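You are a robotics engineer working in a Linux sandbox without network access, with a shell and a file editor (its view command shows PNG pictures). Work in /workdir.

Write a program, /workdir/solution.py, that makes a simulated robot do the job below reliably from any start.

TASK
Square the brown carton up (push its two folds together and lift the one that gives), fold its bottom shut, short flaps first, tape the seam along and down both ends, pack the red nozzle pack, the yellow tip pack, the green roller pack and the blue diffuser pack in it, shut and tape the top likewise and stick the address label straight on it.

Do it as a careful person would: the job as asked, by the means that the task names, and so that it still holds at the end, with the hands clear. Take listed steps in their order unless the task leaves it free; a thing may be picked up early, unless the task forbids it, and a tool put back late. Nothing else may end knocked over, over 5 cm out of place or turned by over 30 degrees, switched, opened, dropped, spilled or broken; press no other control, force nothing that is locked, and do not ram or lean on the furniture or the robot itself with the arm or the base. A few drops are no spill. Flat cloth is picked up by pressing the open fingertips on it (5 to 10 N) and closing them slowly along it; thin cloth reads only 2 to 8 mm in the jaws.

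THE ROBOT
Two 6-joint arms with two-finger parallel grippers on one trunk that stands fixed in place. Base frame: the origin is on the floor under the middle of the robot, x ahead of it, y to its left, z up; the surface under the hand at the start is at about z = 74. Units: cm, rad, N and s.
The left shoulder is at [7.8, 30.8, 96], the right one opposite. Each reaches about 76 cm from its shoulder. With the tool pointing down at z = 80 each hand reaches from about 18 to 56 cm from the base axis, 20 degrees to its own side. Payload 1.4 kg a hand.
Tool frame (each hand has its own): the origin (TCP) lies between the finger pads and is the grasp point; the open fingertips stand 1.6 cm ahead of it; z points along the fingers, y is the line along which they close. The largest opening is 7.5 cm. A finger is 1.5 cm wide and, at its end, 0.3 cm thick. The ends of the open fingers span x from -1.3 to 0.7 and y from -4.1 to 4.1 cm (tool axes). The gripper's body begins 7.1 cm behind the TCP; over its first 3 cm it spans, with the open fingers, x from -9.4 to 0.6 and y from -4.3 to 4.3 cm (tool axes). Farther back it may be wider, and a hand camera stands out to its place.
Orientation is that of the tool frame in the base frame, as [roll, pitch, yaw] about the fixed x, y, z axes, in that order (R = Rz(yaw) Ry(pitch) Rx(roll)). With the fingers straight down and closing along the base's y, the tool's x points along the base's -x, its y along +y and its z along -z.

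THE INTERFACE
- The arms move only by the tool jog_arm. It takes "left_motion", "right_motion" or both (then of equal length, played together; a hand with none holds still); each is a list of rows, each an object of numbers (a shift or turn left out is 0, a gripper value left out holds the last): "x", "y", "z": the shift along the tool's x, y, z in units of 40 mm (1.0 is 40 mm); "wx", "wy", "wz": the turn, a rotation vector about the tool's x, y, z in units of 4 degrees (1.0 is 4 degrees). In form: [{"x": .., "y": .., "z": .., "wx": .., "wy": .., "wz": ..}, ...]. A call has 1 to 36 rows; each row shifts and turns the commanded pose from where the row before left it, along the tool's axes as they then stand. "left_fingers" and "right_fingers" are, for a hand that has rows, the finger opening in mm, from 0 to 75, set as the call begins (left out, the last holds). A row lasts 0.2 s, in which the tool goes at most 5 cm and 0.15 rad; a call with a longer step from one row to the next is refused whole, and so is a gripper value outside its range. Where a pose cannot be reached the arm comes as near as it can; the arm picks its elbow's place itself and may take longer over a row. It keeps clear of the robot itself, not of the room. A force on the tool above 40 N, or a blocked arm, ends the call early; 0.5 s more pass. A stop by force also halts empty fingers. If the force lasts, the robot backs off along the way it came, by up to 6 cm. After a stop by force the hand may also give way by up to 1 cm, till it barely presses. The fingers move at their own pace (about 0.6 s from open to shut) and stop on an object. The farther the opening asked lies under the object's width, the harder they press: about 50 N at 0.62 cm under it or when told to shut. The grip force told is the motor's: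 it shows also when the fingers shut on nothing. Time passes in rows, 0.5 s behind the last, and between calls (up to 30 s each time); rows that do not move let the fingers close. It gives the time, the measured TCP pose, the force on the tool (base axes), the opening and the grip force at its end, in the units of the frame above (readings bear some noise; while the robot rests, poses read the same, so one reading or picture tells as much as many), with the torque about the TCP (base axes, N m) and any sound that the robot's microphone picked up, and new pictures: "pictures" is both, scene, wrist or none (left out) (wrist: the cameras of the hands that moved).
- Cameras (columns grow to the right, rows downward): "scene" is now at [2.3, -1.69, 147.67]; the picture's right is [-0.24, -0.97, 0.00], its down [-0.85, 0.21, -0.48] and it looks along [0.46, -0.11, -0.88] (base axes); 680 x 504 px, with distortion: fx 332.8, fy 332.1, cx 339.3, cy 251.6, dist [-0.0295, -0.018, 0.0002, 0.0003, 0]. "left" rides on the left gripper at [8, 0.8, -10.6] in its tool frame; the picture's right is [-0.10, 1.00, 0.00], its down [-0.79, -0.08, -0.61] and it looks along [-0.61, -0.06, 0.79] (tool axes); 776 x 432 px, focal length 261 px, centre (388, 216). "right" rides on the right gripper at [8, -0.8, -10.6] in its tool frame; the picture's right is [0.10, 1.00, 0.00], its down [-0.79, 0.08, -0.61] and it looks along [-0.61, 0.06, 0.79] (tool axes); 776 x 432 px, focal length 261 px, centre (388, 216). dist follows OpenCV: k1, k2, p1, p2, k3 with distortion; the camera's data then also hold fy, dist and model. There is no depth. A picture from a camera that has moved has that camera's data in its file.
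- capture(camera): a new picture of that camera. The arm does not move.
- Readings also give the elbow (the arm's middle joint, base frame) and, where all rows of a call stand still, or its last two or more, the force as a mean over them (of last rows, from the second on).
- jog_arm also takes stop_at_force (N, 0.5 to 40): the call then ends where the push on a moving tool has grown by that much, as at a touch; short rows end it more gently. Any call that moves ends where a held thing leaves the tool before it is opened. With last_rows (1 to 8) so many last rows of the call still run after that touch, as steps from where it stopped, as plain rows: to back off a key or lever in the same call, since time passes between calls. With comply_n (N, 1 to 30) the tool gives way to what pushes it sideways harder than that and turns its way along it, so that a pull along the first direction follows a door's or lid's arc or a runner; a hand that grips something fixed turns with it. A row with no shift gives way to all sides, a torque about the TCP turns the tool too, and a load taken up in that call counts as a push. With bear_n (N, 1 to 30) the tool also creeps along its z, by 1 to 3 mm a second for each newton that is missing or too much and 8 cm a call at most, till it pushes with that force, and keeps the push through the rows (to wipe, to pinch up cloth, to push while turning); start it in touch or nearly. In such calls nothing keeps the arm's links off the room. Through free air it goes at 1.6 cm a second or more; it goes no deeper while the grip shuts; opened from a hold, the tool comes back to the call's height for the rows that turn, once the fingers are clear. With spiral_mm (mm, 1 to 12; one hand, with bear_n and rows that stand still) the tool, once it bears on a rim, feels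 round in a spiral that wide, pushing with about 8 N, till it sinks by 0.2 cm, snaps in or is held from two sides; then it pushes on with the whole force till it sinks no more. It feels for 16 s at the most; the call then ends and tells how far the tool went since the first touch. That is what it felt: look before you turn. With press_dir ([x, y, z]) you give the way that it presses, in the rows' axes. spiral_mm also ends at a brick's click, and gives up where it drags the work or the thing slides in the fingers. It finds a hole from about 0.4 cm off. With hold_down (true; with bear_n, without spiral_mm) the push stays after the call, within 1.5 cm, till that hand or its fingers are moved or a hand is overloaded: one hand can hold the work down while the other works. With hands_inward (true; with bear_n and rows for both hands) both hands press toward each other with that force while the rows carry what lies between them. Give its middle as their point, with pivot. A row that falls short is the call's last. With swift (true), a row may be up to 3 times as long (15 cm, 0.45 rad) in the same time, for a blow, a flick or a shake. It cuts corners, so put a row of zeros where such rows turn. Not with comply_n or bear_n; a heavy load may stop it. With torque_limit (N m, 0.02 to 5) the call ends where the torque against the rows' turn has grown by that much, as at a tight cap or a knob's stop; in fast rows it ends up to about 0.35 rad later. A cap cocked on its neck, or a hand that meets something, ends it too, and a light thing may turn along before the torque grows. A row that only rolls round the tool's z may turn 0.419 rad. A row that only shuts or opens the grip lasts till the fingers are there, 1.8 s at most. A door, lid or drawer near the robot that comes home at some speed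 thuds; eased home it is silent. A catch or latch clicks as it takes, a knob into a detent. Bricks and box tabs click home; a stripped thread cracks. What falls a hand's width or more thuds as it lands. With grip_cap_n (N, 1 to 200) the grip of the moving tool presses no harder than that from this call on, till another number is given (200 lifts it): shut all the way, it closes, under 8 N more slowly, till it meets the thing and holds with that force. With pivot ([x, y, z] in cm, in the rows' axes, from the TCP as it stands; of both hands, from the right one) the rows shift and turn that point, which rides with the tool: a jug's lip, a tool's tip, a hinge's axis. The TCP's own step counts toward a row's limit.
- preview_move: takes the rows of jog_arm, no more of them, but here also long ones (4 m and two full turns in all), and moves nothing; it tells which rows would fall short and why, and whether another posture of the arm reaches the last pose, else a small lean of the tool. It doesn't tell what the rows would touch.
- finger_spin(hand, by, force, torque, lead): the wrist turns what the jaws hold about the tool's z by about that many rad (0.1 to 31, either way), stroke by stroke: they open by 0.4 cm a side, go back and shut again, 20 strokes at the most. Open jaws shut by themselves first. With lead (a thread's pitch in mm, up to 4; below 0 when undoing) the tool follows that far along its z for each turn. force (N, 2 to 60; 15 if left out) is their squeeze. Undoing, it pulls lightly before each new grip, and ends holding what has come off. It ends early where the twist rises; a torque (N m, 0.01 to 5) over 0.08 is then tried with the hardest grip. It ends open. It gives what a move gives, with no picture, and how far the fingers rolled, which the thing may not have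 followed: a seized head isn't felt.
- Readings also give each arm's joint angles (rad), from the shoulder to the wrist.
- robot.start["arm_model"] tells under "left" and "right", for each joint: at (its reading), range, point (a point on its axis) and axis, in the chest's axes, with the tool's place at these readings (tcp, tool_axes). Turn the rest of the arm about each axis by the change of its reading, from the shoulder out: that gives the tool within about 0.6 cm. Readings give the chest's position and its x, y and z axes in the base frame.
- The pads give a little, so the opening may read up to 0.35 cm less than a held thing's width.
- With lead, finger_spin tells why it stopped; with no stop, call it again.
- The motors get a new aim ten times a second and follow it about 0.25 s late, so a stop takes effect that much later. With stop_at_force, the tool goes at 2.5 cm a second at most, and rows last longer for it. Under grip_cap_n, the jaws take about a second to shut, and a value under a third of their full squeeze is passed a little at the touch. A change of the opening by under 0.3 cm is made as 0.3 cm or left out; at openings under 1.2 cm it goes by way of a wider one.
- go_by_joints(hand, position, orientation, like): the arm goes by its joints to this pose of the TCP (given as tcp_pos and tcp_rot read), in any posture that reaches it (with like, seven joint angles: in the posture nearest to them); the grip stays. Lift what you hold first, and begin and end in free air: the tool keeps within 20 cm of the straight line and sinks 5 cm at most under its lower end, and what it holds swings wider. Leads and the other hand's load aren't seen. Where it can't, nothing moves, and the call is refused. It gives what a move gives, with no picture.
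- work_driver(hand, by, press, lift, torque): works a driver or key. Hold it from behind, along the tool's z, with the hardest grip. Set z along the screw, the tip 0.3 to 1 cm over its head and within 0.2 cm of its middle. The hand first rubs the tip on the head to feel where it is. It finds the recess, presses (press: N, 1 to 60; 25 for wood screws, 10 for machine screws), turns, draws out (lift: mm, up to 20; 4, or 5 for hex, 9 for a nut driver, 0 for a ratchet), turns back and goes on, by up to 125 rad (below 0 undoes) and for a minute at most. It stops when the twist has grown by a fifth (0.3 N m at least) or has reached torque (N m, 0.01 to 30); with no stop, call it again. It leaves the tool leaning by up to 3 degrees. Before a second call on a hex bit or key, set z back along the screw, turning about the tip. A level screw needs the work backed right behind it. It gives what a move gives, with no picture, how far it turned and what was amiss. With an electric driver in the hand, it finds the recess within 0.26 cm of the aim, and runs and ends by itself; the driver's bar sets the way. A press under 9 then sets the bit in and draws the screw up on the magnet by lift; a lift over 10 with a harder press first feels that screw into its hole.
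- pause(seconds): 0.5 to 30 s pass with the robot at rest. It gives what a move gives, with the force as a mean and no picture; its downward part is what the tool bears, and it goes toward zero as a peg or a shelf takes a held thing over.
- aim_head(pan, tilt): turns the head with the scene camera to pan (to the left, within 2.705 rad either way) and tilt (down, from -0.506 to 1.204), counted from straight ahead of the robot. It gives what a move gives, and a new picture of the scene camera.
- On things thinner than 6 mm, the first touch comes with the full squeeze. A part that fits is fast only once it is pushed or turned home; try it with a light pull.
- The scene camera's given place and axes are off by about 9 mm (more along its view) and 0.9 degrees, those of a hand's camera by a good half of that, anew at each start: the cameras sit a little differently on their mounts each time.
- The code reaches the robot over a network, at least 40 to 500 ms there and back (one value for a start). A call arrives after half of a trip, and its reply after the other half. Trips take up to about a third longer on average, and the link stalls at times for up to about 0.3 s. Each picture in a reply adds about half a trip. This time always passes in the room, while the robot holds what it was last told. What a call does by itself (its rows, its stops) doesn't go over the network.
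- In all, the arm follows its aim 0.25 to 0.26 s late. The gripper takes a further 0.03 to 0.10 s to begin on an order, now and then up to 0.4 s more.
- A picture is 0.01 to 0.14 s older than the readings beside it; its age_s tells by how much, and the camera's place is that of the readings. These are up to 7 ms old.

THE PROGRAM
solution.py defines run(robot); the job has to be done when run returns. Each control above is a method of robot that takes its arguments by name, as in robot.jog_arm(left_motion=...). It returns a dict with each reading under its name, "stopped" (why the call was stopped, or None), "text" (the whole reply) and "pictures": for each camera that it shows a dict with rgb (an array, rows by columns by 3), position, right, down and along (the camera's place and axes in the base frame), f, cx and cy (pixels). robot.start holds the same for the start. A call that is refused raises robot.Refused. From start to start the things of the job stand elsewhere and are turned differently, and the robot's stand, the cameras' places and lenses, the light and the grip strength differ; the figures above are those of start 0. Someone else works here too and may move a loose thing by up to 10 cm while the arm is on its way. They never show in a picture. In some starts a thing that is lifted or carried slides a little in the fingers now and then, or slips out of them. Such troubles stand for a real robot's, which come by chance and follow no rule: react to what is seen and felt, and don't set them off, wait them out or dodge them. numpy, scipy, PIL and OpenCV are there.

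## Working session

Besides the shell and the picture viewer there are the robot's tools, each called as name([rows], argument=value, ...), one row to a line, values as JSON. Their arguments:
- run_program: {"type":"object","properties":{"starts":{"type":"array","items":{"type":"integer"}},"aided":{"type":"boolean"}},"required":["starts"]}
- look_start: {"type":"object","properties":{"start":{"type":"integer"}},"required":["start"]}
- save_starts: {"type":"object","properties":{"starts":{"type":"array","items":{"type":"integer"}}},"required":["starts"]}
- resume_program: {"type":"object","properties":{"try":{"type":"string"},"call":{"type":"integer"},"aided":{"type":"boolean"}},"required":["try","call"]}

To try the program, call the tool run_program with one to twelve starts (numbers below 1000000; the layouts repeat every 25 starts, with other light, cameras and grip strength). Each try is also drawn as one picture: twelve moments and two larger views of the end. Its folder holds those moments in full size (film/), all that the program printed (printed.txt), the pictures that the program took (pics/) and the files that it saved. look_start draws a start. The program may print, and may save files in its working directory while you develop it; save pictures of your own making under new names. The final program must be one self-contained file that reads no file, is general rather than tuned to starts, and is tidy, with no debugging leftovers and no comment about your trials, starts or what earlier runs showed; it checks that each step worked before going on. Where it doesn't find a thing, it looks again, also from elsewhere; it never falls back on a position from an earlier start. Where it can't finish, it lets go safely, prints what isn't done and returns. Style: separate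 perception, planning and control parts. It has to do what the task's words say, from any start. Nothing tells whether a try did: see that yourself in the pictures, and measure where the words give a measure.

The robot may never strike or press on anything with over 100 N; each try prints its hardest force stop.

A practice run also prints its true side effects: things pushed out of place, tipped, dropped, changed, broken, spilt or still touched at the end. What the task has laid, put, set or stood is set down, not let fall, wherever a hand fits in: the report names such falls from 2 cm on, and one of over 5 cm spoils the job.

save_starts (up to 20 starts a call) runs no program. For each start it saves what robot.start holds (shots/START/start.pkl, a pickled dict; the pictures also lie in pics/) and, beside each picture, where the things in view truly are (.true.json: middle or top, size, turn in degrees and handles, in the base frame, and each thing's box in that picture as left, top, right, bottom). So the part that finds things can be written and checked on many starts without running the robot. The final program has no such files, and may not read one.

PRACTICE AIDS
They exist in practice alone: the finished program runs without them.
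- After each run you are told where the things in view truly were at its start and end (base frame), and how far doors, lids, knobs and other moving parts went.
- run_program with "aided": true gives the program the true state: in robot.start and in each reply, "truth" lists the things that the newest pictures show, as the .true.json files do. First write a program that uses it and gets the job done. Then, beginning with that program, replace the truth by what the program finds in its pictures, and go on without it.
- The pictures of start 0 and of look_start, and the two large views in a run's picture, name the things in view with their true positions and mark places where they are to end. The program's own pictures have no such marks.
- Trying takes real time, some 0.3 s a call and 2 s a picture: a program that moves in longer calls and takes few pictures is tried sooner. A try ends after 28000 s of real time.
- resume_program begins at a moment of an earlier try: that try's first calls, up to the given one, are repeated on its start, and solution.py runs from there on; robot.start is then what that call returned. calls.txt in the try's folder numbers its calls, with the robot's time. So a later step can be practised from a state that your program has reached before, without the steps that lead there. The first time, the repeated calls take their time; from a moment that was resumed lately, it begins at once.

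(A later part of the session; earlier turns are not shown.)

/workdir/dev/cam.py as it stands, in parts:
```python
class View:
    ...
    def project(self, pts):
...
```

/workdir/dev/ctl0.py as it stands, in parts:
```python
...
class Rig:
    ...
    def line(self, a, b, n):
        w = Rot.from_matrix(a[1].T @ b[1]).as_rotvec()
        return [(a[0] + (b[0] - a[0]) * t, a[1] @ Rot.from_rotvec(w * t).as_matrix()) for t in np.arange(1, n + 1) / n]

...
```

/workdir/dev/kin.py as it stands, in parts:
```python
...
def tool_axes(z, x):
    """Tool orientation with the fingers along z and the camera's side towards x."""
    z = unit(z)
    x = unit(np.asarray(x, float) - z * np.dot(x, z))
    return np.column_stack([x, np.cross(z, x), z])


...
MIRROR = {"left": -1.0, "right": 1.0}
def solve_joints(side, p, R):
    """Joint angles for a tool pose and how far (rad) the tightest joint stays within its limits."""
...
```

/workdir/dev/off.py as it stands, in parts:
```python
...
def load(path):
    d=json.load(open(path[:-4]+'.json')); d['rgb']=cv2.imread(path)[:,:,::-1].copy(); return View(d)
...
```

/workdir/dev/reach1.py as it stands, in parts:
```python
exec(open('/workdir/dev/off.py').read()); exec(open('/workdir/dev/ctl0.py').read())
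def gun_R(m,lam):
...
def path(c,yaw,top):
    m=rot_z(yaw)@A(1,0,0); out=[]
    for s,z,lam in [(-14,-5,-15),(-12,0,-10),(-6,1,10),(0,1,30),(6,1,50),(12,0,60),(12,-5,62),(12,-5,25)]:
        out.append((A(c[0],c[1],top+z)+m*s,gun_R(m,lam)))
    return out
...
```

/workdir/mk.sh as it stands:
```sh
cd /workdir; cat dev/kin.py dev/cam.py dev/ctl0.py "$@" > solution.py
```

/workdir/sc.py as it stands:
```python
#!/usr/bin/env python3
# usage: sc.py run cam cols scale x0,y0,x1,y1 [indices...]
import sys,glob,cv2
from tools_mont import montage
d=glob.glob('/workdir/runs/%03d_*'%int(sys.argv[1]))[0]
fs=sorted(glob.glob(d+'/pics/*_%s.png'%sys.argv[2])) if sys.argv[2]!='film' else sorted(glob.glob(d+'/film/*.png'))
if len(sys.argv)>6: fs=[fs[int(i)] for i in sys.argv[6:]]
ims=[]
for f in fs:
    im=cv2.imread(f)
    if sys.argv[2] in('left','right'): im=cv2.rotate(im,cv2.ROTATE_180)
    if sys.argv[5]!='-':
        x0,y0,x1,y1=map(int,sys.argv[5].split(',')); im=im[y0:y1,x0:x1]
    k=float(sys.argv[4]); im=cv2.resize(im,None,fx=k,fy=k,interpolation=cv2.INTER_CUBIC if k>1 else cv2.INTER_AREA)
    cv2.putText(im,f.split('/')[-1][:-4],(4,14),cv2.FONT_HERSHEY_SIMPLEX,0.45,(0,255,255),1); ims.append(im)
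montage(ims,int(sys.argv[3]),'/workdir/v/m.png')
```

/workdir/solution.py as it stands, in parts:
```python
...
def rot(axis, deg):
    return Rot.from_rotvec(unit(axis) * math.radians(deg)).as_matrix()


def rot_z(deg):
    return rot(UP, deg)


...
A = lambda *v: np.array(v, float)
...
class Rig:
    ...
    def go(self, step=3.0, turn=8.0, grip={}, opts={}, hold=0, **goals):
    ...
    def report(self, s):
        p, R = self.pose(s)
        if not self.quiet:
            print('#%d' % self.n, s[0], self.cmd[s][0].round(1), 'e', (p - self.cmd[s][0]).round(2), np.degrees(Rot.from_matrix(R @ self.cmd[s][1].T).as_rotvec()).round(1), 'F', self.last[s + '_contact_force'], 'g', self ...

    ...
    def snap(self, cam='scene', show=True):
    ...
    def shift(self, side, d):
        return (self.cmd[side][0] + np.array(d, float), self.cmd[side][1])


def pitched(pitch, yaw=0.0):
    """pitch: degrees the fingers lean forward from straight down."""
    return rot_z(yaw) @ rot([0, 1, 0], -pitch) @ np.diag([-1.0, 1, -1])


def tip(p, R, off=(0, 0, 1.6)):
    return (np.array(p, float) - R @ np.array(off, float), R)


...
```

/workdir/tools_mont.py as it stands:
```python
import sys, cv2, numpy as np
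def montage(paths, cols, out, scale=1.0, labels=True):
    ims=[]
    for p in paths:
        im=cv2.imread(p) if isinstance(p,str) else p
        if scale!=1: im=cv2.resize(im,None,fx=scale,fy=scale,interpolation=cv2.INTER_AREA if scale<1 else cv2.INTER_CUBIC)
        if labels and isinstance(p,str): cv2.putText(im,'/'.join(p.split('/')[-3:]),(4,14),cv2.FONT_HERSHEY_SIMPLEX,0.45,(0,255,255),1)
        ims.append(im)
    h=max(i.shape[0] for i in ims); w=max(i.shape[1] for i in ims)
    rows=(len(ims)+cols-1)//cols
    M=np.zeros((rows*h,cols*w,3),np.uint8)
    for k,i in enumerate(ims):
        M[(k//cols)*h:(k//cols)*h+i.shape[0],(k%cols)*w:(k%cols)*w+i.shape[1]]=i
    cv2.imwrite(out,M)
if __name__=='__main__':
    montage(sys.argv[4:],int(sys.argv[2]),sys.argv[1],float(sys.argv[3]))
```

```bash
cd /workdir; head -14 runs/012_start4/printed.txt | cut -c1-200; ./sc.py 12 scene 3 2 260,170,560,350 0 1 2 3 4 5
```

```text
#5 l [41.7  4.7 74.8] e [0.14 1.87 1.46] [-0.3  2.2  1.7] F [-4.3, 12.3, 13.1] g 0.0  
#5 r [ 39.8 -32.1  74.9] e [ 0.27 -0.85  0.73] [-1.7 -1.  -0.3] F [-0.7, -2.1, 1.5] g 0.0  
#6 l [41.7  4.7 73.8] e [0.16 1.89 2.36] [-0.3  2.3  1.7] F [-4.8, 14.0, 17.5] g 0.0  
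#7 r [ 39.9 -30.6  75.2] e [ 0.05 -0.76  0.47] [-1.5 -0.6 -0.3] F [-0.7, -1.4, 0.7] g 0.0  
   #8 ([41.6, -5.3, 74.2], -93.0, 0) {'lw': 2.0, 'baw': 178.0, 'ltf': 0.0, 'lbof': 0.0, 'batf': 0.0, 'babof': 0.0, 'ftf': 0.0, 'fbof': 0.0}
#9 r [ 39.9 -29.6  75.7] e [-0.45 -1.6   0.11] [-3.1  0.6 -0.5] F [-1.0, -3.9, -1.1] g 0.0  
   #10 ([41.5, -5.2, 74.2], -94.0, 0) {'lw': 2.0, 'baw': 178.0, 'lbof': 0.0, 'ltf': 0.0, 'batf': 0.0, 'babof': 0.0, 'fbof': 0.0, 'ftf': 0.0}
#11 r [ 40.  -28.6  76.4] e [-0.64 -2.46  0.15] [-4.8  1.4 -0.6] F [0.6, -6.4, -0.6] g 0.0  
   #12 ([41.4, -5.2, 74.4], -95.0, 1) {'lw': 2.0, 'baw': 178.0, 'lbof': 0.0, 'ltf': 0.0, 'batf': 0.0, 'babof': 0.0, 'fbof': 0.0, 'ftf': 0.0}
#13 r [ 40.  -27.6  77.4] e [-0.79 -3.28  0.24] [-6.8  1.6 -0.8] F [-1.3, -7.6, -0.4] g 0.0  
   #14 ([41.4, -5.1, 74.7], -95.0, 3) {'lw': 2.0, 'baw': 178.0, 'lbof': 0.0, 'ltf': 0.0, 'batf': 0.0, 'babof': 0.0, 'fbof': 0.0, 'ftf': 0.0}
#15 r [ 40.  -27.6  85.2] e [-0.35 -1.98  0.28] [-3.8  0.9 -0.4] F [-0.6, -3.7, -1.2] g 0.0  
   #16 ([41.5, -4.8, 77.1], -94.0, 15) {'lw': 2.0, 'baw': 178.0, 'lbof': 0.0, 'ltf': 0.0, 'batf': 0.0, 'babof': 0.0, 'fbof': 0.0, 'ftf': 0.0}
#17 r [ 40.2 -24.5  87.5] e [-0.62 -3.74  1.21] [-7.8  1.2 -0.7] F [-4.8, -8.8, 1.4] g 0.0  
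```

View /workdir/v/m.png

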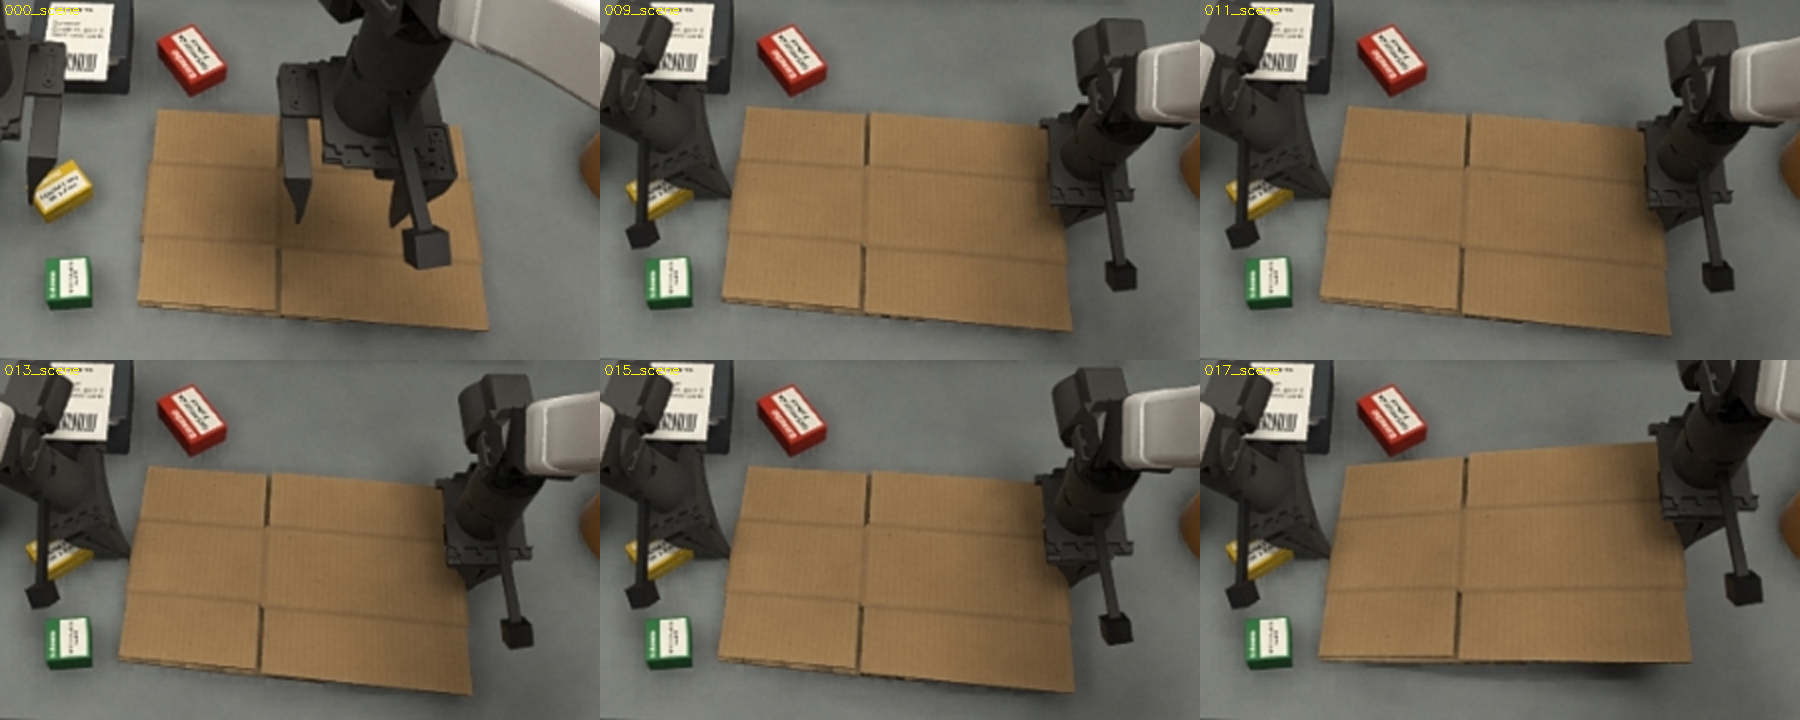

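```bash
cd /workdir; sed -n '/^def run/,$p' runs/007_start4/solution.py; cut -c1-130 runs/007_start4/printed.txt | head -40
cat > dev/e5.py <<'E'
def run(robot):
    r = Rig(robot)
    C0=A(41.4,-6.8,74); Rc=rot_z(-3)
    W=lambda x,y,z: C0+Rc@A(x,y,z)
    RL=Rc@rot([1,0,0],-35)@pitched(10,0); RR=Rc@rot([1,0,0],10)@pitched(10,0)
    r.cmd['left']=tip(W(0,10.5,0.14),RL); r.cmd['right']=tip(W(0,-9,13.5),RR)
    r.last=robot.pause(seconds=1); r.report('right'); r.report('left'); r.snap()
    for y,z in ((-8,12.5),(-7,11.5),(-5.5,10.5),(-4,9.5)):
        r.go(right=tip(W(0,y,z),RR),step=0.7); r.report('left'); r.snap()
    r.last=robot.pause(seconds=5)
    r.go(right=[tip(W(0,-10,14),RR),tip(W(0,-14,13),RR)],step=1.0); r.snap()
    r.go(right=r.shift('right',(0,-14,4)),step=1.0)
    r.snap()
E
./mk.sh dev/e5.py
```

```text
def run(robot):
    r = Rig(robot)
    r.note(robot.start)
    c = r.T['brown carton']; C0=A(*c['centre']); C0[2]=74; Rc=rot_z(c['yaw']+90)
    W=lambda x,y,z: C0+Rc@A(x,y,z)
    RL=Rc@rot([1,0,0],-52)@pitched(10,0); RR=Rc@rot([1,0,0],25)@pitched(10,0)
    r.quiet=True
    r.go(left=tip(W(0,13,8),RL), right=tip(W(0,-28,8),RR), grip=dict(left=0,right=0))
    r.go(left=tip(W(0,13,-0.5),RL), right=tip(W(0,-28,-0.8),RR), step=1.5)
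    zl=-0.5+r.pose('left')[0][2]-r.cmd['left'][0][2]+0.15; zr=-0.8+r.pose('right')[0][2]-r.cmd['right'][0][2]+0.15
    r.go(left=tip(W(0,13,zl),RL), right=tip(W(0,-28,zr),RR), step=1.5)
    r.go(left=tip(W(0,10.5,zl),RL), right=tip(W(0,-25.3,zr),RR), step=1.0)
    r.go(left=tip(W(0,10,zl-1),RL),step=1.0)
    r.quiet=False
    for y,z in ((-22,0.3),(-20,2),(-18.5,3),(-17,4),(-16,5),(-15,7)):
        r.go(right=tip(W(0,y,z),RR), step=0.5)
        r.snap()
    RR=Rc@rot([1,0,0],45)@pitched(10,0)
    def arc(th): 
        t=math.radians(th); return tip(W(0,-11.5-12.5*math.cos(t),12.5*math.sin(t)+0.5),RR)
    r.go(right=arc(75),step=1.0); r.snap()
    for th in (100,112,124,136):
        r.go(right=[arc(a) for a in range(80,th+1,4)], step=1.0)
        r.snap()
        r.go(right=[arc(a) for a in range(th,59,-4)], step=1.0)
        r.snap()
#6 r [ 39.9 -29.4  75.7] e [ 0.23 -3.58 -0.2 ] [-7.4 -0.2 -1.5] F [-1.5, -9.8, 6.5] g 0.0  
   #7 ([41.6, -6.9, 74.2], -93.0, 0) {'lw': 2.0, 'baw': 178.0, 'ltf': 0.0, 'lbof': 0.0, 'babof': 0.0, 'batf': 0.0, 'ftf': 0.0, 'fb
#8 r [ 40.  -27.4  77.4] e [ 0.98 -5.01 -0.99] [-11.2  -1.9  -1.9] F [0.2, -12.1, -1.4] g 0.0  
   #9 ([42.1, -6.5, 74.4], -92.0, 1) {'lw': 2.0, 'baw': 178.0, 'ltf': 0.0, 'lbof': 0.0, 'babof': 0.0, 'batf': 0.0, 'ftf': 0.0, 'fb
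#10 r [ 40.1 -25.9  78.4] e [ 1.41 -6.06 -1.04] [-13.8  -2.8  -2.7] F [-2.7, -13.8, 1.2] g 0.0  
   #11 ([42.4, -6.2, 74.7], -91.0, 3) {'lw': 2.0, 'baw': 178.0, 'ltf': 0.0, 'lbof': 0.0, 'babof': 0.0, 'batf': 0.0, 'ftf': 0.0, 'f
#12 r [ 40.2 -24.4  79.4] e [ 1.68 -7.1  -1.11] [-15.7  -3.3  -3.4] F [0.5, -15.3, 0.4] g 0.0  
   #13 ([42.7, -5.9, 75.0], -91.0, 4) {'lw': 2.0, 'baw': 178.0, 'ltf': 0.0, 'lbof': 0.0, 'babof': 0.0, 'batf': 0.0, 'ftf': 0.0, 'f
#14 r [ 40.3 -23.4  80.4] e [ 1.73 -7.76 -1.18] [-17.3  -3.5  -3.9] F [0.1, -16.8, 1.1] g 0.0  
   #15 ([42.8, -5.7, 75.2], -91.0, 6) {'lw': 2.0, 'baw': 178.0, 'ltf': 0.0, 'lbof': 0.0, 'babof': 0.0, 'batf': 0.0, 'ftf': 0.0, 'f
#16 r [ 40.3 -22.4  82.4] e [ 1.83 -8.34 -1.04] [-18.6  -3.7  -4.4] F [0.2, -17.9, 1.4] g 0.0  
   #17 ([42.8, -5.5, 75.9], -91.0, 9) {'lw': 2.0, 'baw': 178.0, 'ltf': 0.0, 'lbof': 0.0, 'babof': 0.0, 'batf': 0.0, 'ftf': 0.0, 'f
#18 r [ 40.3 -22.6  87.7] e [ 3.21 -6.98 -1.36] [-16.3  -7.3  -5.2] F [-2.0, -17.4, 4.6] g 0.0  
   #19 ([43.4, -4.9, 77.4], -89.0, 17) {'lw': 2.0, 'ltf': 0.0, 'lbof': 0.0, 'baw': 178.0, 'ftf': 0.0, 'babof': 0.0, 'fbof': 0.0, '
#20 r [ 40.6 -17.2  87.9] e [ 8.45 -9.43  1.42] [-17.8 -18.9 -11.3] F [3.5, -22.2, 8.2] g 0.0  
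   #21 ([45.1, -3.6, 78.4], -79.0, 23) {'lw': 2.1, 'ltf': 0.0, 'baw': 178.0, 'lbof': 0.0, 'ftf': 0.0, 'babof': 0.0, 'fbof': 0.0, '
#22 r [ 40.1 -25.6  86.4] e [ 2.38 -4.   -0.71] [-9.7 -6.  -2.4] F [1.2, -10.1, 2.6] g 0.0  
   #23 ([43.1, -4.7, 77.4], -90.0, 17) {'lw': 2.0, 'ltf': 0.0, 'baw': 178.0, 'lbof': 0.0, 'ftf': 0.0, 'babof': 0.0, 'fbof': 0.0, '
#24 r [ 40.7 -14.7  87.2] e [ 10.67 -10.19   3.26] [-17.4 -23.9 -14.4] F [4.3, -23.3, 10.5] g 0.0  
   #25 ([45.9, -2.9, 78.9], -74.0, 26) {'lw': 2.1, 'ltf': 0.0, 'baw': 178.0, 'lbof': 0.0, 'ftf': 0.0, 'babof': 0.0, 'fbof': 0.0, '
#26 r [ 40.1 -25.6  86.4] e [ 1.7  -3.38 -0.6 ] [-8.  -4.5 -1.9] F [-1.3, -9.6, 2.8] g 0.0  
   #27 ([43.0, -4.6, 77.6], -91.0, 18) {'lw': 2.0, 'baw': 178.0, 'ltf': 0.0, 'lbof': 0.0, 'babof': 0.0, 'ftf': 0.0, 'batf': 0.0, '
#28 r [ 40.8 -12.4  86. ] e [  0.55 -12.54   0.77] [-6.  -2.8 -0.9] F [-2.1, -0.1, -0.4] g 0.0 stopped in row 5 (right hand): the 
   #29 ([43.2, -4.8, 79.7], -91.0, 30) {'lw': 2.0, 'baw': 178.0, 'babof': 0.0, 'ltf': 0.0, 'lbof': 0.0, 'batf': 0.0, 'ftf': 0.0, '
#30 r [ 40.1 -25.6  86.4] e [-0.01  0.19  0.03] [ 0.2 -0.3 -0. ] F [-2.0, 0.6, 0.1] g 0.0  
   #31 ([43.1, -5.7, 78.2], -91.0, 22) {'rbof': -0.1, 'lw': 19.1, 'baw': 160.9, 'babof': 0.1, 'ltf': 0.6, 'lbof': 0.0, 'batf': 0.1
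#32 r [ 40.9 -10.4  84.3] e [0.21 0.28 0.55] [ 0.8 -0.5 -0.2] F [-1.9, -0.9, 2.1] g 0.0  
   #33 ([43.2, -3.3, 81.7], -93.0, 44) {'lw': 21.7, 'baw': 158.3, 'fbof': 0.0, 'ltf': 0.6, 'lbof': 0.0, 'rw': 21.7, 'babof': 0.1, 
#34 r [ 40.1 -25.6  86.4] e [-0.03  0.21  0.14] [ 0.2 -0.3 -0.1] F [-2.2, 0.9, -0.4] g 0.0  
   #35 ([43.1, -5.5, 78.0], -93.0, 20) {'lw': 20.4, 'rbof': -0.1, 'baw': 159.6, 'ltf': 0.6, 'babof': 0.1, 'lbof': 0.0, 'batf': 0.1
```

resume_program(try="006_start4", call=26, aided=true)

```text
start 4: the program ran to its end; ended at 43 s after 15 calls; force stops 0; side effects: none; picture: runs/013_start4/film.png
truly, at the start (base frame, cm): brown carton middle [41.4, -6.8, 74.2], turned -93.0 degrees; red nozzle pack middle [61.3, -0.6, 75.5], turned 33.0 degrees; brown carton inside top [36.9, -6.6, 81.8], turned -93.0 degrees; yellow tip pack middle [41.9, 13.9, 75.4], turned -52.0 degrees; green roller pack middle [30.9, 11.7, 75.6], turned 7.0 degrees; blue diffuser pack middle [47.0, 24.9, 75.5], turned -159.0 degrees; address label middle [59.0, 13.0, 81.5], turned -90.0 degrees; brown carton back bottom flap middle [31.8, -21.4, 75.1], turned to 0.0 degrees (shut 90.0, open 0.0); brown carton front bottom flap middle [32.5, -6.4, 74.2], turned to 0.0 degrees (shut 90.0, open 0.0); brown carton left bottom flap middle [33.1, -2.9, 74.8], turned to 0.0 degrees (shut 90.0, open 0.0); brown carton back wall middle [40.7, -21.8, 75.1], turned to 178.0 degrees (shut 90.0, open 0.0); brown carton left wall middle [41.6, -3.3, 74.8], turned to 2.0 degrees (shut 90.0, open 0.0); brown carton back top flap middle [49.6, -22.2, 75.1], turned to 0.0 degrees (shut 90.0, open 0.0); brown carton front top flap middle [50.3, -7.2, 74.2], turned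 to 0.0 degrees (shut 90.0, open 0.0); brown carton left top flap middle [50.0, -3.7, 74.8], turned to 0.0 degrees (shut 90.0, open 0.0); label feeder middle [61.6, 13.0, 77.7], turned -90.0 degrees
truly, at the end (base frame, cm): brown carton middle [41.4, -5.9, 74.2], turned -95.0 degrees; red nozzle pack middle [61.3, -0.6, 75.5], turned 33.0 degrees; brown carton inside top [36.9, -5.5, 81.8], turned -95.0 degrees; yellow tip pack middle [41.9, 13.9, 75.4], turned -52.0 degrees; green roller pack middle [30.9, 11.7, 75.6], turned 7.0 degrees; blue diffuser pack middle [47.0, 24.9, 75.5], turned -159.0 degrees; address label middle [59.0, 13.0, 81.5], turned -90.0 degrees; brown carton left wall middle [42.0, 1.0, 80.7], turned to 55.6 degrees (shut 90.0, open 0.0); brown carton left top flap middle [50.5, 0.2, 80.7], turned to 0.0 degrees (shut 90.0, open 0.0); brown carton left bottom flap middle [33.5, 1.7, 80.7], turned to 0.0 degrees (shut 90.0, open 0.0); brown carton front top flap middle [50.2, -6.7, 74.2], turned to 1.1 degrees (shut 90.0, open 0.0); brown carton front bottom flap middle [32.5, -5.1, 74.2], turned to 0.3 degrees (shut 90.0, open 0.0); brown carton right wall middle [40.0, -21.3, 80.5], turned to 55.6 degrees (shut 90.0, open 0.0); brown carton right top flap middle [48.4, -22.0, 80.4], turned to -0.0 degrees (shut 90.0, open 0.0); label feeder middle [61.6, 13.0, 77.7], turned -90.0 degrees; brown carton right bottom flap middle [31.5, -20.5, 80.4], turned to -0.0 degrees (shut 90.0, open 0.0)
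truly, parts that move: brown carton back bottom flap turns from 90 (shut) to 0 (open) degrees: 0 at the start, 0 to 0 on the way, 0 at the end; brown carton front bottom flap turns from 90 (shut) to 0 (open) degrees: 0 at the start, 0 to 0.3 on the way, 0.3 at the end; brown carton left bottom flap turns from 90 (shut) to 0 (open) degrees: 0 at the start, 0 to 0 on the way, 0 at the end; brown carton back wall turns from 90 (shut) to 0 (open) degrees: 178 at the start, 73.4 to 178 on the way, 124.4 at the end; brown carton left wall turns from 90 (shut) to 0 (open) degrees: 2 at the start, 2 to 106.6 on the way, 55.6 at the end; brown carton back top flap turns from 90 (shut) to 0 (open) degrees: 0 at the start, 0 to 0 on the way, 0 at the end; brown carton front top flap turns from 90 (shut) to 0 (open) degrees: 0 at the start, 0 to 1.1 on the way, 1.1 at the end; brown carton left top flap turns from 90 (shut) to 0 (open) degrees: 0 at the start, 0 to 0 on the way, 0 at the end
#0 r [ 40.6 -16.   89.1] e [-0.12 -0.83  0.53] [-2.3 -0.3  0.2] F [-1.1, -1.2, 1.1] g 0.0  
#0 l [41.7  4.6 75.4] e [0.36 0.86 0.92] [0.5 0.1 1.1] F [-2.0, 5.8, 6.5] g 0.0  
   #1 ([41.3, -6.3, 74.3], -95.0, 0) {'lw': 94.6, 'rw': 94.6, 'ltf': 0.0, 'lbof': 0.0, 'rbof': -0.0, 'rtf': -0.0, 'baw': 85.4, 'babof': -0.0, 'batf': -0.0}
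#2 r [ 40.7 -15.   88.1] e [-0.1  -1.62  0.29] [-3.2  0.1 -0.6] F [-0.5, -3.8, 2.5] g 0.0  
#2 l [41.7  4.6 75.4] e [0.36 0.86 0.92] [0.4 0.1 1.1] F [-1.8, 5.3, 6.2] g 0.0  
   #3 ([41.4, -6.3, 74.3], -94.0, 1) {'lw': 95.6, 'rw': 95.6, 'ltf': 0.0, 'rbof': -0.0, 'rtf': -0.0, 'lbof': 0.0, 'baw': 84.4, 'babof': -0.0, 'batf': -0.0}
#4 r [ 40.7 -14.   87.1] e [-0.18 -2.51  0.64] [-4.9  0.2 -0.9] F [-0.5, -6.0, 3.6] g 0.0  
#4 l [41.7  4.6 75.4] e [0.36 0.86 0.92] [0.4 0.1 1.1] F [-1.4, 5.6, 5.3] g 0.0  
   #5 ([41.4, -6.4, 74.3], -94.0, 1) {'rw': 96.8, 'lw': 96.8, 'rbof': -0.0, 'ltf': 0.0, 'lbof': 0.0, 'baw': 83.2, 'babof': -0.0, 'batf': -0.0, 'fbof': 0.3}
#6 r [ 40.8 -12.6  86.1] e [-0.3  -3.68  0.57] [-7.3  0.4 -1.1] F [-3.2, -8.3, 4.1] g 0.0  
#6 l [41.7  4.6 75.4] e [0.38 0.91 0.93] [0.3 0.2 1.1] F [-1.3, 4.7, 4.4] g 0.0  
   #7 ([41.3, -7.1, 74.4], -94.0, 1) {'rw': 102.0, 'lw': 102.0, 'rbof': -0.0, 'ltf': 0.0, 'lbof': 0.0, 'baw': 78.0, 'babof': -0.0, 'batf': 0.0, 'fbof': 0.3}
#8 r [ 40.9 -11.1  85.1] e [-0.35 -4.73  0.82] [-9.6  0.4 -1.2] F [-2.4, -10.6, 7.7] g 0.0  
#8 l [41.7  4.6 75.4] e [0.51 1.18 0.91] [0.1 0.2 1.1] F [-1.5, 6.4, 4.2] g 0.0  
   #9 ([41.4, -7.3, 74.4], -95.0, 1) {'rw': 106.0, 'lw': 106.0, 'rbof': -0.0, 'ltf': 0.0, 'lbof': 0.0, 'baw': 74.0, 'babof': -0.0, 'batf': 0.0, 'fbof': 0.3}
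#10 r [ 40.4 -21.   88.6] e [-0.2  -0.07 -0.21] [-0.5  0.6 -0.1] F [1.4, 0.2, 0.4] g 0.0  
   #11 ([41.3, -5.9, 74.2], -95.0, 0) {'lw': 77.1, 'rw': 77.1, 'ltf': 0.0, 'rtf': -0.0, 'lbof': 0.0, 'rbof': -0.0, 'baw': 102.9, 'batf': 0.0, 'babof': 0.0}
#12 r [ 40.4 -35.   92.6] e [-0.11  0.08 -0.01] [-0.1  0.1 -0.1] F [-0.6, 0.5, -0.1] g 0.0  
   #13 ([41.4, -5.9, 74.2], -95.0, 0) {'lw': 55.6, 'ltf': 0.0, 'lbof': 0.0, 'fbof': 0.3, 'rw': 55.6, 'rbof': -0.0, 'baw': 124.4, 'batf': 0.0}
```

```bash
cd /workdir; cat > dev/e5.py <<'E'
def run(robot):
    r = Rig(robot)
    C0=A(41.4,-6.8,74); Rc=rot_z(-3)
    W=lambda x,y,z: C0+Rc@A(x,y,z)
    RL=Rc@rot([1,0,0],-35)@pitched(10,0); RR=Rc@rot([1,0,0],10)@pitched(10,0)
    r.cmd['left']=tip(W(0,10.5,0.14),RL); r.cmd['right']=tip(W(0,-9,13.5),RR)
    C0=A(41.3,-6.3,74); Rc=rot_z(-4)
    def arc(th,down=0.0):
        t=math.radians(th); rho=min(30,-10+(th-90)*2); a=math.radians(17+rho)
        C=A(0,-11-15.2*math.cos(t),15.2*math.sin(t)+0.5)
        p=C-A(0,-math.cos(t),math.sin(t))*down-A(0,0.3,0)-1.3*A(0,math.sin(a),math.cos(a))
        return tip(W(*p),Rc@rot([1,0,0],-rho)@pitched(10+(th-90)*0.3,0))
    r.go(right=arc(95,1.5),step=0.7); r.snap()
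    r.go(left=[tip(W(0,11.5,1),RL),tip(W(0,17,8),RL),tip(W(-10,28,20),RL)],step=2); r.snap()
    for th in (111,127,139):
        r.go(right=[arc(a,1.3) for a in range(th-12,th+1,4)], step=1.0); r.snap()
    r.go(right=[arc(a,0.2) for a in range(136,88,-4)], step=1.0); r.snap()
    r.go(right=r.shift('right',(0,-14,4)),step=1.0)
    r.snap()
E
./mk.sh dev/e5.py
```

```text
(no output)
```

resume_program(try="006_start4", call=26, aided=true)

```text
start 4: the program ran to its end; ended at 43 s after 14 calls; force stops 0; side effects: none; picture: runs/014_start4/film.png
truly, at the start (base frame, cm): brown carton middle [41.4, -6.8, 74.2], turned -93.0 degrees; red nozzle pack middle [61.3, -0.6, 75.5], turned 33.0 degrees; brown carton inside top [36.9, -6.6, 81.8], turned -93.0 degrees; yellow tip pack middle [41.9, 13.9, 75.4], turned -52.0 degrees; green roller pack middle [30.9, 11.7, 75.6], turned 7.0 degrees; blue diffuser pack middle [47.0, 24.9, 75.5], turned -159.0 degrees; address label middle [59.0, 13.0, 81.5], turned -90.0 degrees; brown carton back bottom flap middle [31.8, -21.4, 75.1], turned to 0.0 degrees (shut 90.0, open 0.0); brown carton front bottom flap middle [32.5, -6.4, 74.2], turned to 0.0 degrees (shut 90.0, open 0.0); brown carton left bottom flap middle [33.1, -2.9, 74.8], turned to 0.0 degrees (shut 90.0, open 0.0); brown carton back wall middle [40.7, -21.8, 75.1], turned to 178.0 degrees (shut 90.0, open 0.0); brown carton left wall middle [41.6, -3.3, 74.8], turned to 2.0 degrees (shut 90.0, open 0.0); brown carton back top flap middle [49.6, -22.2, 75.1], turned to 0.0 degrees (shut 90.0, open 0.0); brown carton front top flap middle [50.3, -7.2, 74.2], turned to 0.0 degrees (shut 90.0, open 0.0); brown carton left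 top flap middle [50.0, -3.7, 74.8], turned to 0.0 degrees (shut 90.0, open 0.0); label feeder middle [61.6, 13.0, 77.7], turned -90.0 degrees
truly, at the end (base frame, cm): brown carton middle [39.2, 4.4, 76.4], turned -89.0 degrees; red nozzle pack middle [61.3, -0.6, 75.5], turned 33.0 degrees; brown carton inside top [34.7, 2.8, 83.9], turned -89.0 degrees; yellow tip pack middle [41.9, 13.9, 75.4], turned -52.0 degrees; blue diffuser pack middle [47.0, 24.9, 75.5], turned -159.0 degrees; address label middle [59.0, 13.0, 81.5], turned -90.0 degrees; brown carton left bottom flap middle [30.6, 8.0, 81.4], turned to 0.1 degrees (shut 90.0, open 0.0); brown carton left wall middle [39.1, 8.2, 81.4], turned to 31.0 degrees (shut 90.0, open 0.0); brown carton right wall middle [39.5, -13.5, 76.7], turned to 31.0 degrees (shut 90.0, open 0.0); brown carton back wall middle [39.4, -9.8, 81.8], turned to 149.0 degrees (shut 90.0, open 0.0); brown carton left top flap middle [47.6, 8.3, 81.4], turned to 0.2 degrees (shut 90.0, open 0.0); brown carton right top flap middle [48.0, -13.3, 76.7], turned to 0.1 degrees (shut 90.0, open 0.0); brown carton back top flap middle [48.3, -9.6, 81.8], turned to -0.0 degrees (shut 90.0, open 0.0); brown carton right bottom flap middle [31.0, -13.7, 76.7], turned to -0.0 degrees (shut 90.0, open 0.0); brown carton back bottom flap middle [30.5, -9.9, 81.7], turned to 0.1 degrees (shut 90.0, open 0.0); brown carton front bottom flap middle [30.3, 4.3, 76.4], turned to 0.3 degrees (shut 90.0, open 0.0)
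truly, parts that move: brown carton back bottom flap turns from 90 (shut) to 0 (open) degrees: 0 at the start, 0 to 0.1 on the way, 0.1 at the end; brown carton front bottom flap turns from 90 (shut) to 0 (open) degrees: 0 at the start, 0 to 0.3 on the way, 0.3 at the end; brown carton left bottom flap turns from 90 (shut) to 0 (open) degrees: 0 at the start, 0 to 0.1 on the way, 0.1 at the end; brown carton back wall turns from 90 (shut) to 0 (open) degrees: 178 at the start, 86.6 to 178 on the way, 149 at the end; brown carton left wall turns from 90 (shut) to 0 (open) degrees: 2 at the start, 2 to 93.4 on the way, 31 at the end; brown carton back top flap turns from 90 (shut) to 0 (open) degrees: 0 at the start, 0 to 0 on the way, -0 at the end; brown carton front top flap turns from 90 (shut) to 0 (open) degrees: 0 at the start, 0 to 1.1 on the way, 1.1 at the end; brown carton left top flap turns from 90 (shut) to 0 (open) degrees: 0 at the start, 0 to 0.2 on the way, 0.2 at the end
#1 r [ 40.3 -16.7  88.5] e [ 0.14 -0.53  0.46] [-0.6 -0.8 -0.1] F [-2.3, -1.8, 1.5] g 0.0  
   #2 ([41.4, -6.3, 74.3], -94.0, 1) {'lw': 93.4, 'rw': 93.4, 'ltf': 0.0, 'lbof': 0.0, 'rbof': -0.0, 'baw': 86.6, 'babof': -0.0, 'batf': -0.0, 'fbof': 0.3}
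#3 l [33.  23.2 95.3] e [-0.02  0.06 -0.2 ] [0.2 0.4 0. ] F [-1.5, -0.4, -2.4] g 0.0  
   #4 ([39.2, 4.4, 76.3], -89.0, 11) {'baw': 146.7, 'rw': 33.3, 'batf': -0.0, 'babof': 0.1, 'rbof': -0.0, 'lbof': 0.1, 'lw': 33.3, 'ltf': 0.2, 'fbof': 0.3}
#5 r [ 40.4 -12.8  87.9] e [-0.04  0.    0.1 ] [ 0.3 -0.1  0.1] F [-4.2, -5.2, 0.3] g 0.0  
   #6 ([39.2, 4.4, 76.3], -89.0, 11) {'baw': 146.7, 'batf': -0.0, 'rw': 33.3, 'babof': 0.1, 'rbof': -0.0, 'lbof': 0.1, 'lw': 33.3, 'fbof': 0.3, 'ltf': 0.2}
#7 r [40.5 -9.4 86. ] e [-0.1   0.01  0.21] [ 0.4 -0.  -0.2] F [-2.3, -2.4, 0.8] g 0.0  
   #8 ([39.2, 4.4, 76.3], -89.0, 11) {'baw': 146.7, 'batf': -0.0, 'rw': 33.3, 'babof': 0.1, 'rbof': -0.0, 'lw': 33.3, 'fbof': 0.3, 'ltf': 0.2, 'lbof': 0.1}
#9 r [40.6 -7.3 84. ] e [0.1  0.02 0.22] [ 0.5 -0.  -0.2] F [-0.5, 0.1, 1.7] g 0.0  
   #10 ([39.2, 4.4, 76.4], -89.0, 11) {'baw': 149.0, 'batf': -0.0, 'rw': 31.0, 'babof': 0.1, 'rbof': -0.0, 'lw': 31.0, 'fbof': 0.3, 'ltf': 0.2, 'lbof': 0.1}
#11 r [ 40.2 -17.4  89.8] e [-0.03  0.09 -0.11] [-0.2  0.1  0.1] F [-0.2, 0.4, 0.0] g 0.0  
   #12 ([39.2, 4.4, 76.4], -89.0, 11) {'baw': 149.0, 'rw': 31.0, 'batf': -0.0, 'babof': 0.1, 'rbof': -0.0, 'lbof': 0.1, 'lw': 31.0, 'ltf': 0.2, 'fbof': 0.3, 'ftf': 1.1}
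#13 r [ 40.2 -31.4  93.8] e [-0.13  0.07 -0.26] [-0.1  0.1  0.1] F [-0.6, 1.4, -0.9] g 0.0  
   #14 ([39.2, 4.4, 76.4], -89.0, 11) {'lbof': 0.1, 'lw': 31.0, 'rw': 31.0, 'baw': 149.0, 'ltf': 0.2, 'batf': -0.0, 'rbof': -0.0, 'babof': 0.1, 'fbof': 0.3}
```

```bash
cd /workdir; cat dev/off.py; cat > dev/reach2.py <<'E'
exec(open('/workdir/dev/kin.py').read()); exec(open('/workdir/dev/ctl0.py').read())
def flapR(side,el,lam,yaw=0,cam=1):
    m=MIRROR[side]; d=A(math.cos(math.radians(el)),0,-math.sin(math.radians(el))); s=A(0,m,0)
    l=math.radians(lam); z=d*math.cos(l)+s*math.sin(l); x=(-s*math.cos(l)+d*math.sin(l))*cam
    return rot_z(yaw)@tool_axes(z,x)
if __name__=='__main__':
  for cam in (1,-1):
    print('cam',cam,'lying, right; y=-25')
    for lam in (0,20,40):
      for el in (15,25,35,45):
        print(lam,el,[round(solve_joints('right',A(x,-25,84),flapR('right',el,lam,0,cam))[1],2) for x in (25,30,35,40,45)])
    print('upright right y=-15 / y=0')
    for lam in (20,40):
      for el in (90,80,70):
        print(lam,el,[round(solve_joints('right',A(x,-15,97.5),flapR('right',el,lam,0,cam))[1],2) for x in (30,35,40,45,50,55)],[round(solve_joints('right',A(x,0,97.5),flapR('right',el,lam,0,cam))[1],2) for x in (30,35,40,45,50,55)])
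E
python3 dev/reach2.py | sed 's/np.float64//g;s/[()]//g'
```

```text
import sys,json,pickle,glob,os
sys.path.insert(0,'/workdir/dev'); sys.path.insert(0,'/workdir')
from kin import *
from tools_mont import montage
exec(open('/workdir/dev/cam.py').read())
np.set_printoptions(precision=2,suppress=True,linewidth=170)
def load(path):
    d=json.load(open(path[:-4]+'.json')); d['rgb']=cv2.imread(path)[:,:,::-1].copy(); return View(d)
def truth(s):
    d={}
    for c in ['scene','right','left']:
        for t in json.load(open(f'/workdir/shots/{s}/pics/000_{c}.true.json'))['things']: d[t['name']]=t
    return d
def box_edges(c,size,yaw):
    R=rot_z(yaw); E=[]
    S=[np.array([a,b,cc]) for a in(-1,1) for b in (-1,1) for cc in (-1,1)]
    for i in range(8):
        for j in range(i):
            if np.abs(S[i]-S[j]).sum()==2: E.append([np.array(c)+R@(S[k]*np.array(size)/2) for k in (i,j)])
    return E
def draw(im,v,E,col=(0,255,0),k=1):
    for a,b in E:
        P=np.linspace(a,b,12); ok=((P-v.pos)@v.R[:,2])>1
        p=(v.project(P[ok])+0.5)*k-0.5
        if len(p)>1: cv2.polylines(im,[np.round(p*8).astype(np.int32)],False,col,1,cv2.LINE_AA,3)
def bgr(v,k=1):
    return cv2.resize(v.rgb[:,:,::-1].copy(),None,fx=k,fy=k,interpolation=cv2.INTER_CUBIC)
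def rectify(v,origin,R,xr,yr,z,k=30):
    xs=np.arange(xr[0],xr[1],1/k); ys=np.arange(yr[1],yr[0],-1/k)
    X,Y=np.meshgrid(xs,ys); P=np.stack([X,Y,0*X],-1)@R.T+np.array([origin[0],origin[1],z])
    p=v.project(P).astype(np.float32)
    im=cv2.remap(v.rgb[:,:,::-1].copy(),p[...,0],p[...,1],cv2.INTER_CUBIC)
    for x in range(int(np.ceil(xr[0])),int(xr[1])+1):
        for y in range(int(np.ceil(yr[0])),int(yr[1])+1):
            cv2.circle(im,(int((x-xr[0])*k),int((yr[1]-y)*k)),3 if x%5==0 and y%5==0 else 1,(255,255,0) if x or y else (255,0,255),-1)
    return im
cam 1 lying, right; y=-25
0 15 [-0.66, -0.92, -0.58, -0.29, -0.08]
0 25 [-0.2, -0.14, -0.0, 0.17, 0.35]
0 35 [-0.11, -0.05, 0.08, 0.25, 0.43]
0 45 [0.0, 0.08, 0.21, 0.38, 0.57]
20 15 [-2.15, -2.7, -1.06, -0.53, -0.21]
20 25 [-1.65, -1.9, -0.32, 0.05, 0.25]
20 35 [-0.42, -0.22, -0.04, 0.15, 0.35]
20 45 [-0.14, -0.06, 0.1, 0.29, 0.48]
40 15 [-2.12, -1.56, -0.82, -0.38, -0.12]
40 25 [-1.17, -0.9, -0.09, 0.13, 0.32]
40 35 [-0.24, -0.16, 0.01, 0.21, 0.41]
40 45 [-0.11, -0.01, 0.15, 0.34, 0.41]
upright right y=-15 / y=0
20 90 [0.4, 0.37, 0.3, 0.2, -0.01, -0.25] [0.45, 0.37, 0.25, -0.11, -0.31, -0.64]
20 80 [0.57, 0.56, 0.53, 0.46, 0.35, 0.07] [0.61, 0.57, 0.49, 0.26, -0.03, -0.35]
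20 70 [0.73, 0.75, 0.75, 0.72, 0.65, 0.4] [0.77, 0.76, 0.72, 0.54, 0.26, -0.05]
40 90 [0.53, 0.5, 0.44, 0.35, 0.19, -0.15] [0.84, 0.76, 0.66, 0.4, 0.07, -0.29]
40 80 [0.7, 0.7, 0.66, 0.6, 0.5, 0.22] [0.99, 0.94, 0.87, 0.67, 0.34, -0.0]
40 70 [0.74, 0.84, 0.78, 0.74, 0.71, 0.54] [0.96, 1.1, 1.07, 0.93, 0.62, 0.29]
cam -1 lying, right; y=-25
0 15 [-2.06, -2.66, -1.04, -0.5, -0.19]
0 25 [-1.65, -1.93, -0.29, 0.07, 0.27]
0 35 [-0.58, -0.22, -0.04, 0.16, 0.36]
0 45 [-0.14, -0.06, 0.11, 0.29, 0.47]
20 15 [-2.58, -1.17, -0.63, -0.29, -0.06]
20 25 [-2.16, -0.42, -0.02, 0.19, 0.35]
20 35 [-0.23, -0.1, 0.08, 0.27, 0.47]
20 45 [-0.1, 0.02, 0.19, 0.38, 0.58]
40 15 [0.0, -0.1, -0.06, 0.06, 0.2]
40 25 [0.05, 0.1, 0.25, 0.42, 0.58]
40 35 [0.1, 0.18, 0.32, 0.49, 0.62]
40 45 [0.17, 0.26, 0.41, 0.59, 0.66]
upright right y=-15 / y=0
20 90 [0.26, 0.3, 0.33, 0.28, 0.14, -0.21] [-0.24, -0.15, -0.08, -0.02, 0.03, -0.28]
20 80 [0.25, 0.29, 0.32, 0.34, 0.36, 0.23] [-0.26, -0.16, -0.08, -0.02, 0.03, -0.0]
20 70 [0.23, 0.28, 0.32, 0.34, 0.36, 0.37] [-0.26, -0.16, -0.08, -0.01, 0.04, 0.08]
40 90 [0.44, 0.45, 0.45, 0.41, 0.29, 0.05] [-0.23, -0.13, -0.06, -0.0, 0.05, 0.04]
40 80 [0.43, 0.44, 0.45, 0.46, 0.46, 0.33] [-0.21, -0.12, -0.05, 0.01, 0.06, 0.1]
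40 70 [0.43, 0.44, 0.45, 0.46, 0.46, 0.46] [-0.17, -0.09, -0.02, 0.04, 0.08, 0.12]
```

```bash
cd /workdir; cat > dev/survey.py <<'E'
import sys; sys.path.insert(0,'/workdir')
exec(open('/workdir/dev/off.py').read())
from tools_mont import montage
ims=[]
for s in range(25):
    v=load('/workdir/shots/%d/pics/000_scene.png'%s)
    xs=np.arange(100,10,-0.4); ys=np.arange(50,-80,-0.4)
    P=np.stack([np.repeat(xs[:,None],len(ys),1),np.repeat(ys[None],len(xs),0),np.full((len(xs),len(ys)),74.0)],-1)
    px=v.project(P).astype(np.float32)
    im=cv2.remap(cv2.cvtColor(v.rgb,cv2.COLOR_RGB2BGR),px[...,0],px[...,1],cv2.INTER_LINEAR)
    for x in (20,40,60,80): cv2.line(im,(0,int((100-x)/0.4)),(12,int((100-x)/0.4)),(0,255,255),1)
    for y in (30,0,-30,-60): cv2.line(im,(int((50-y)/0.4),213),(int((50-y)/0.4),225),(0,255,255),1)
    cv2.putText(im,str(s),(14,14),0,0.5,(0,255,255),1); ims.append(im)
montage(ims,5,'/workdir/v/m.png')
E
python3 dev/survey.py
```

```text
(no output)
```

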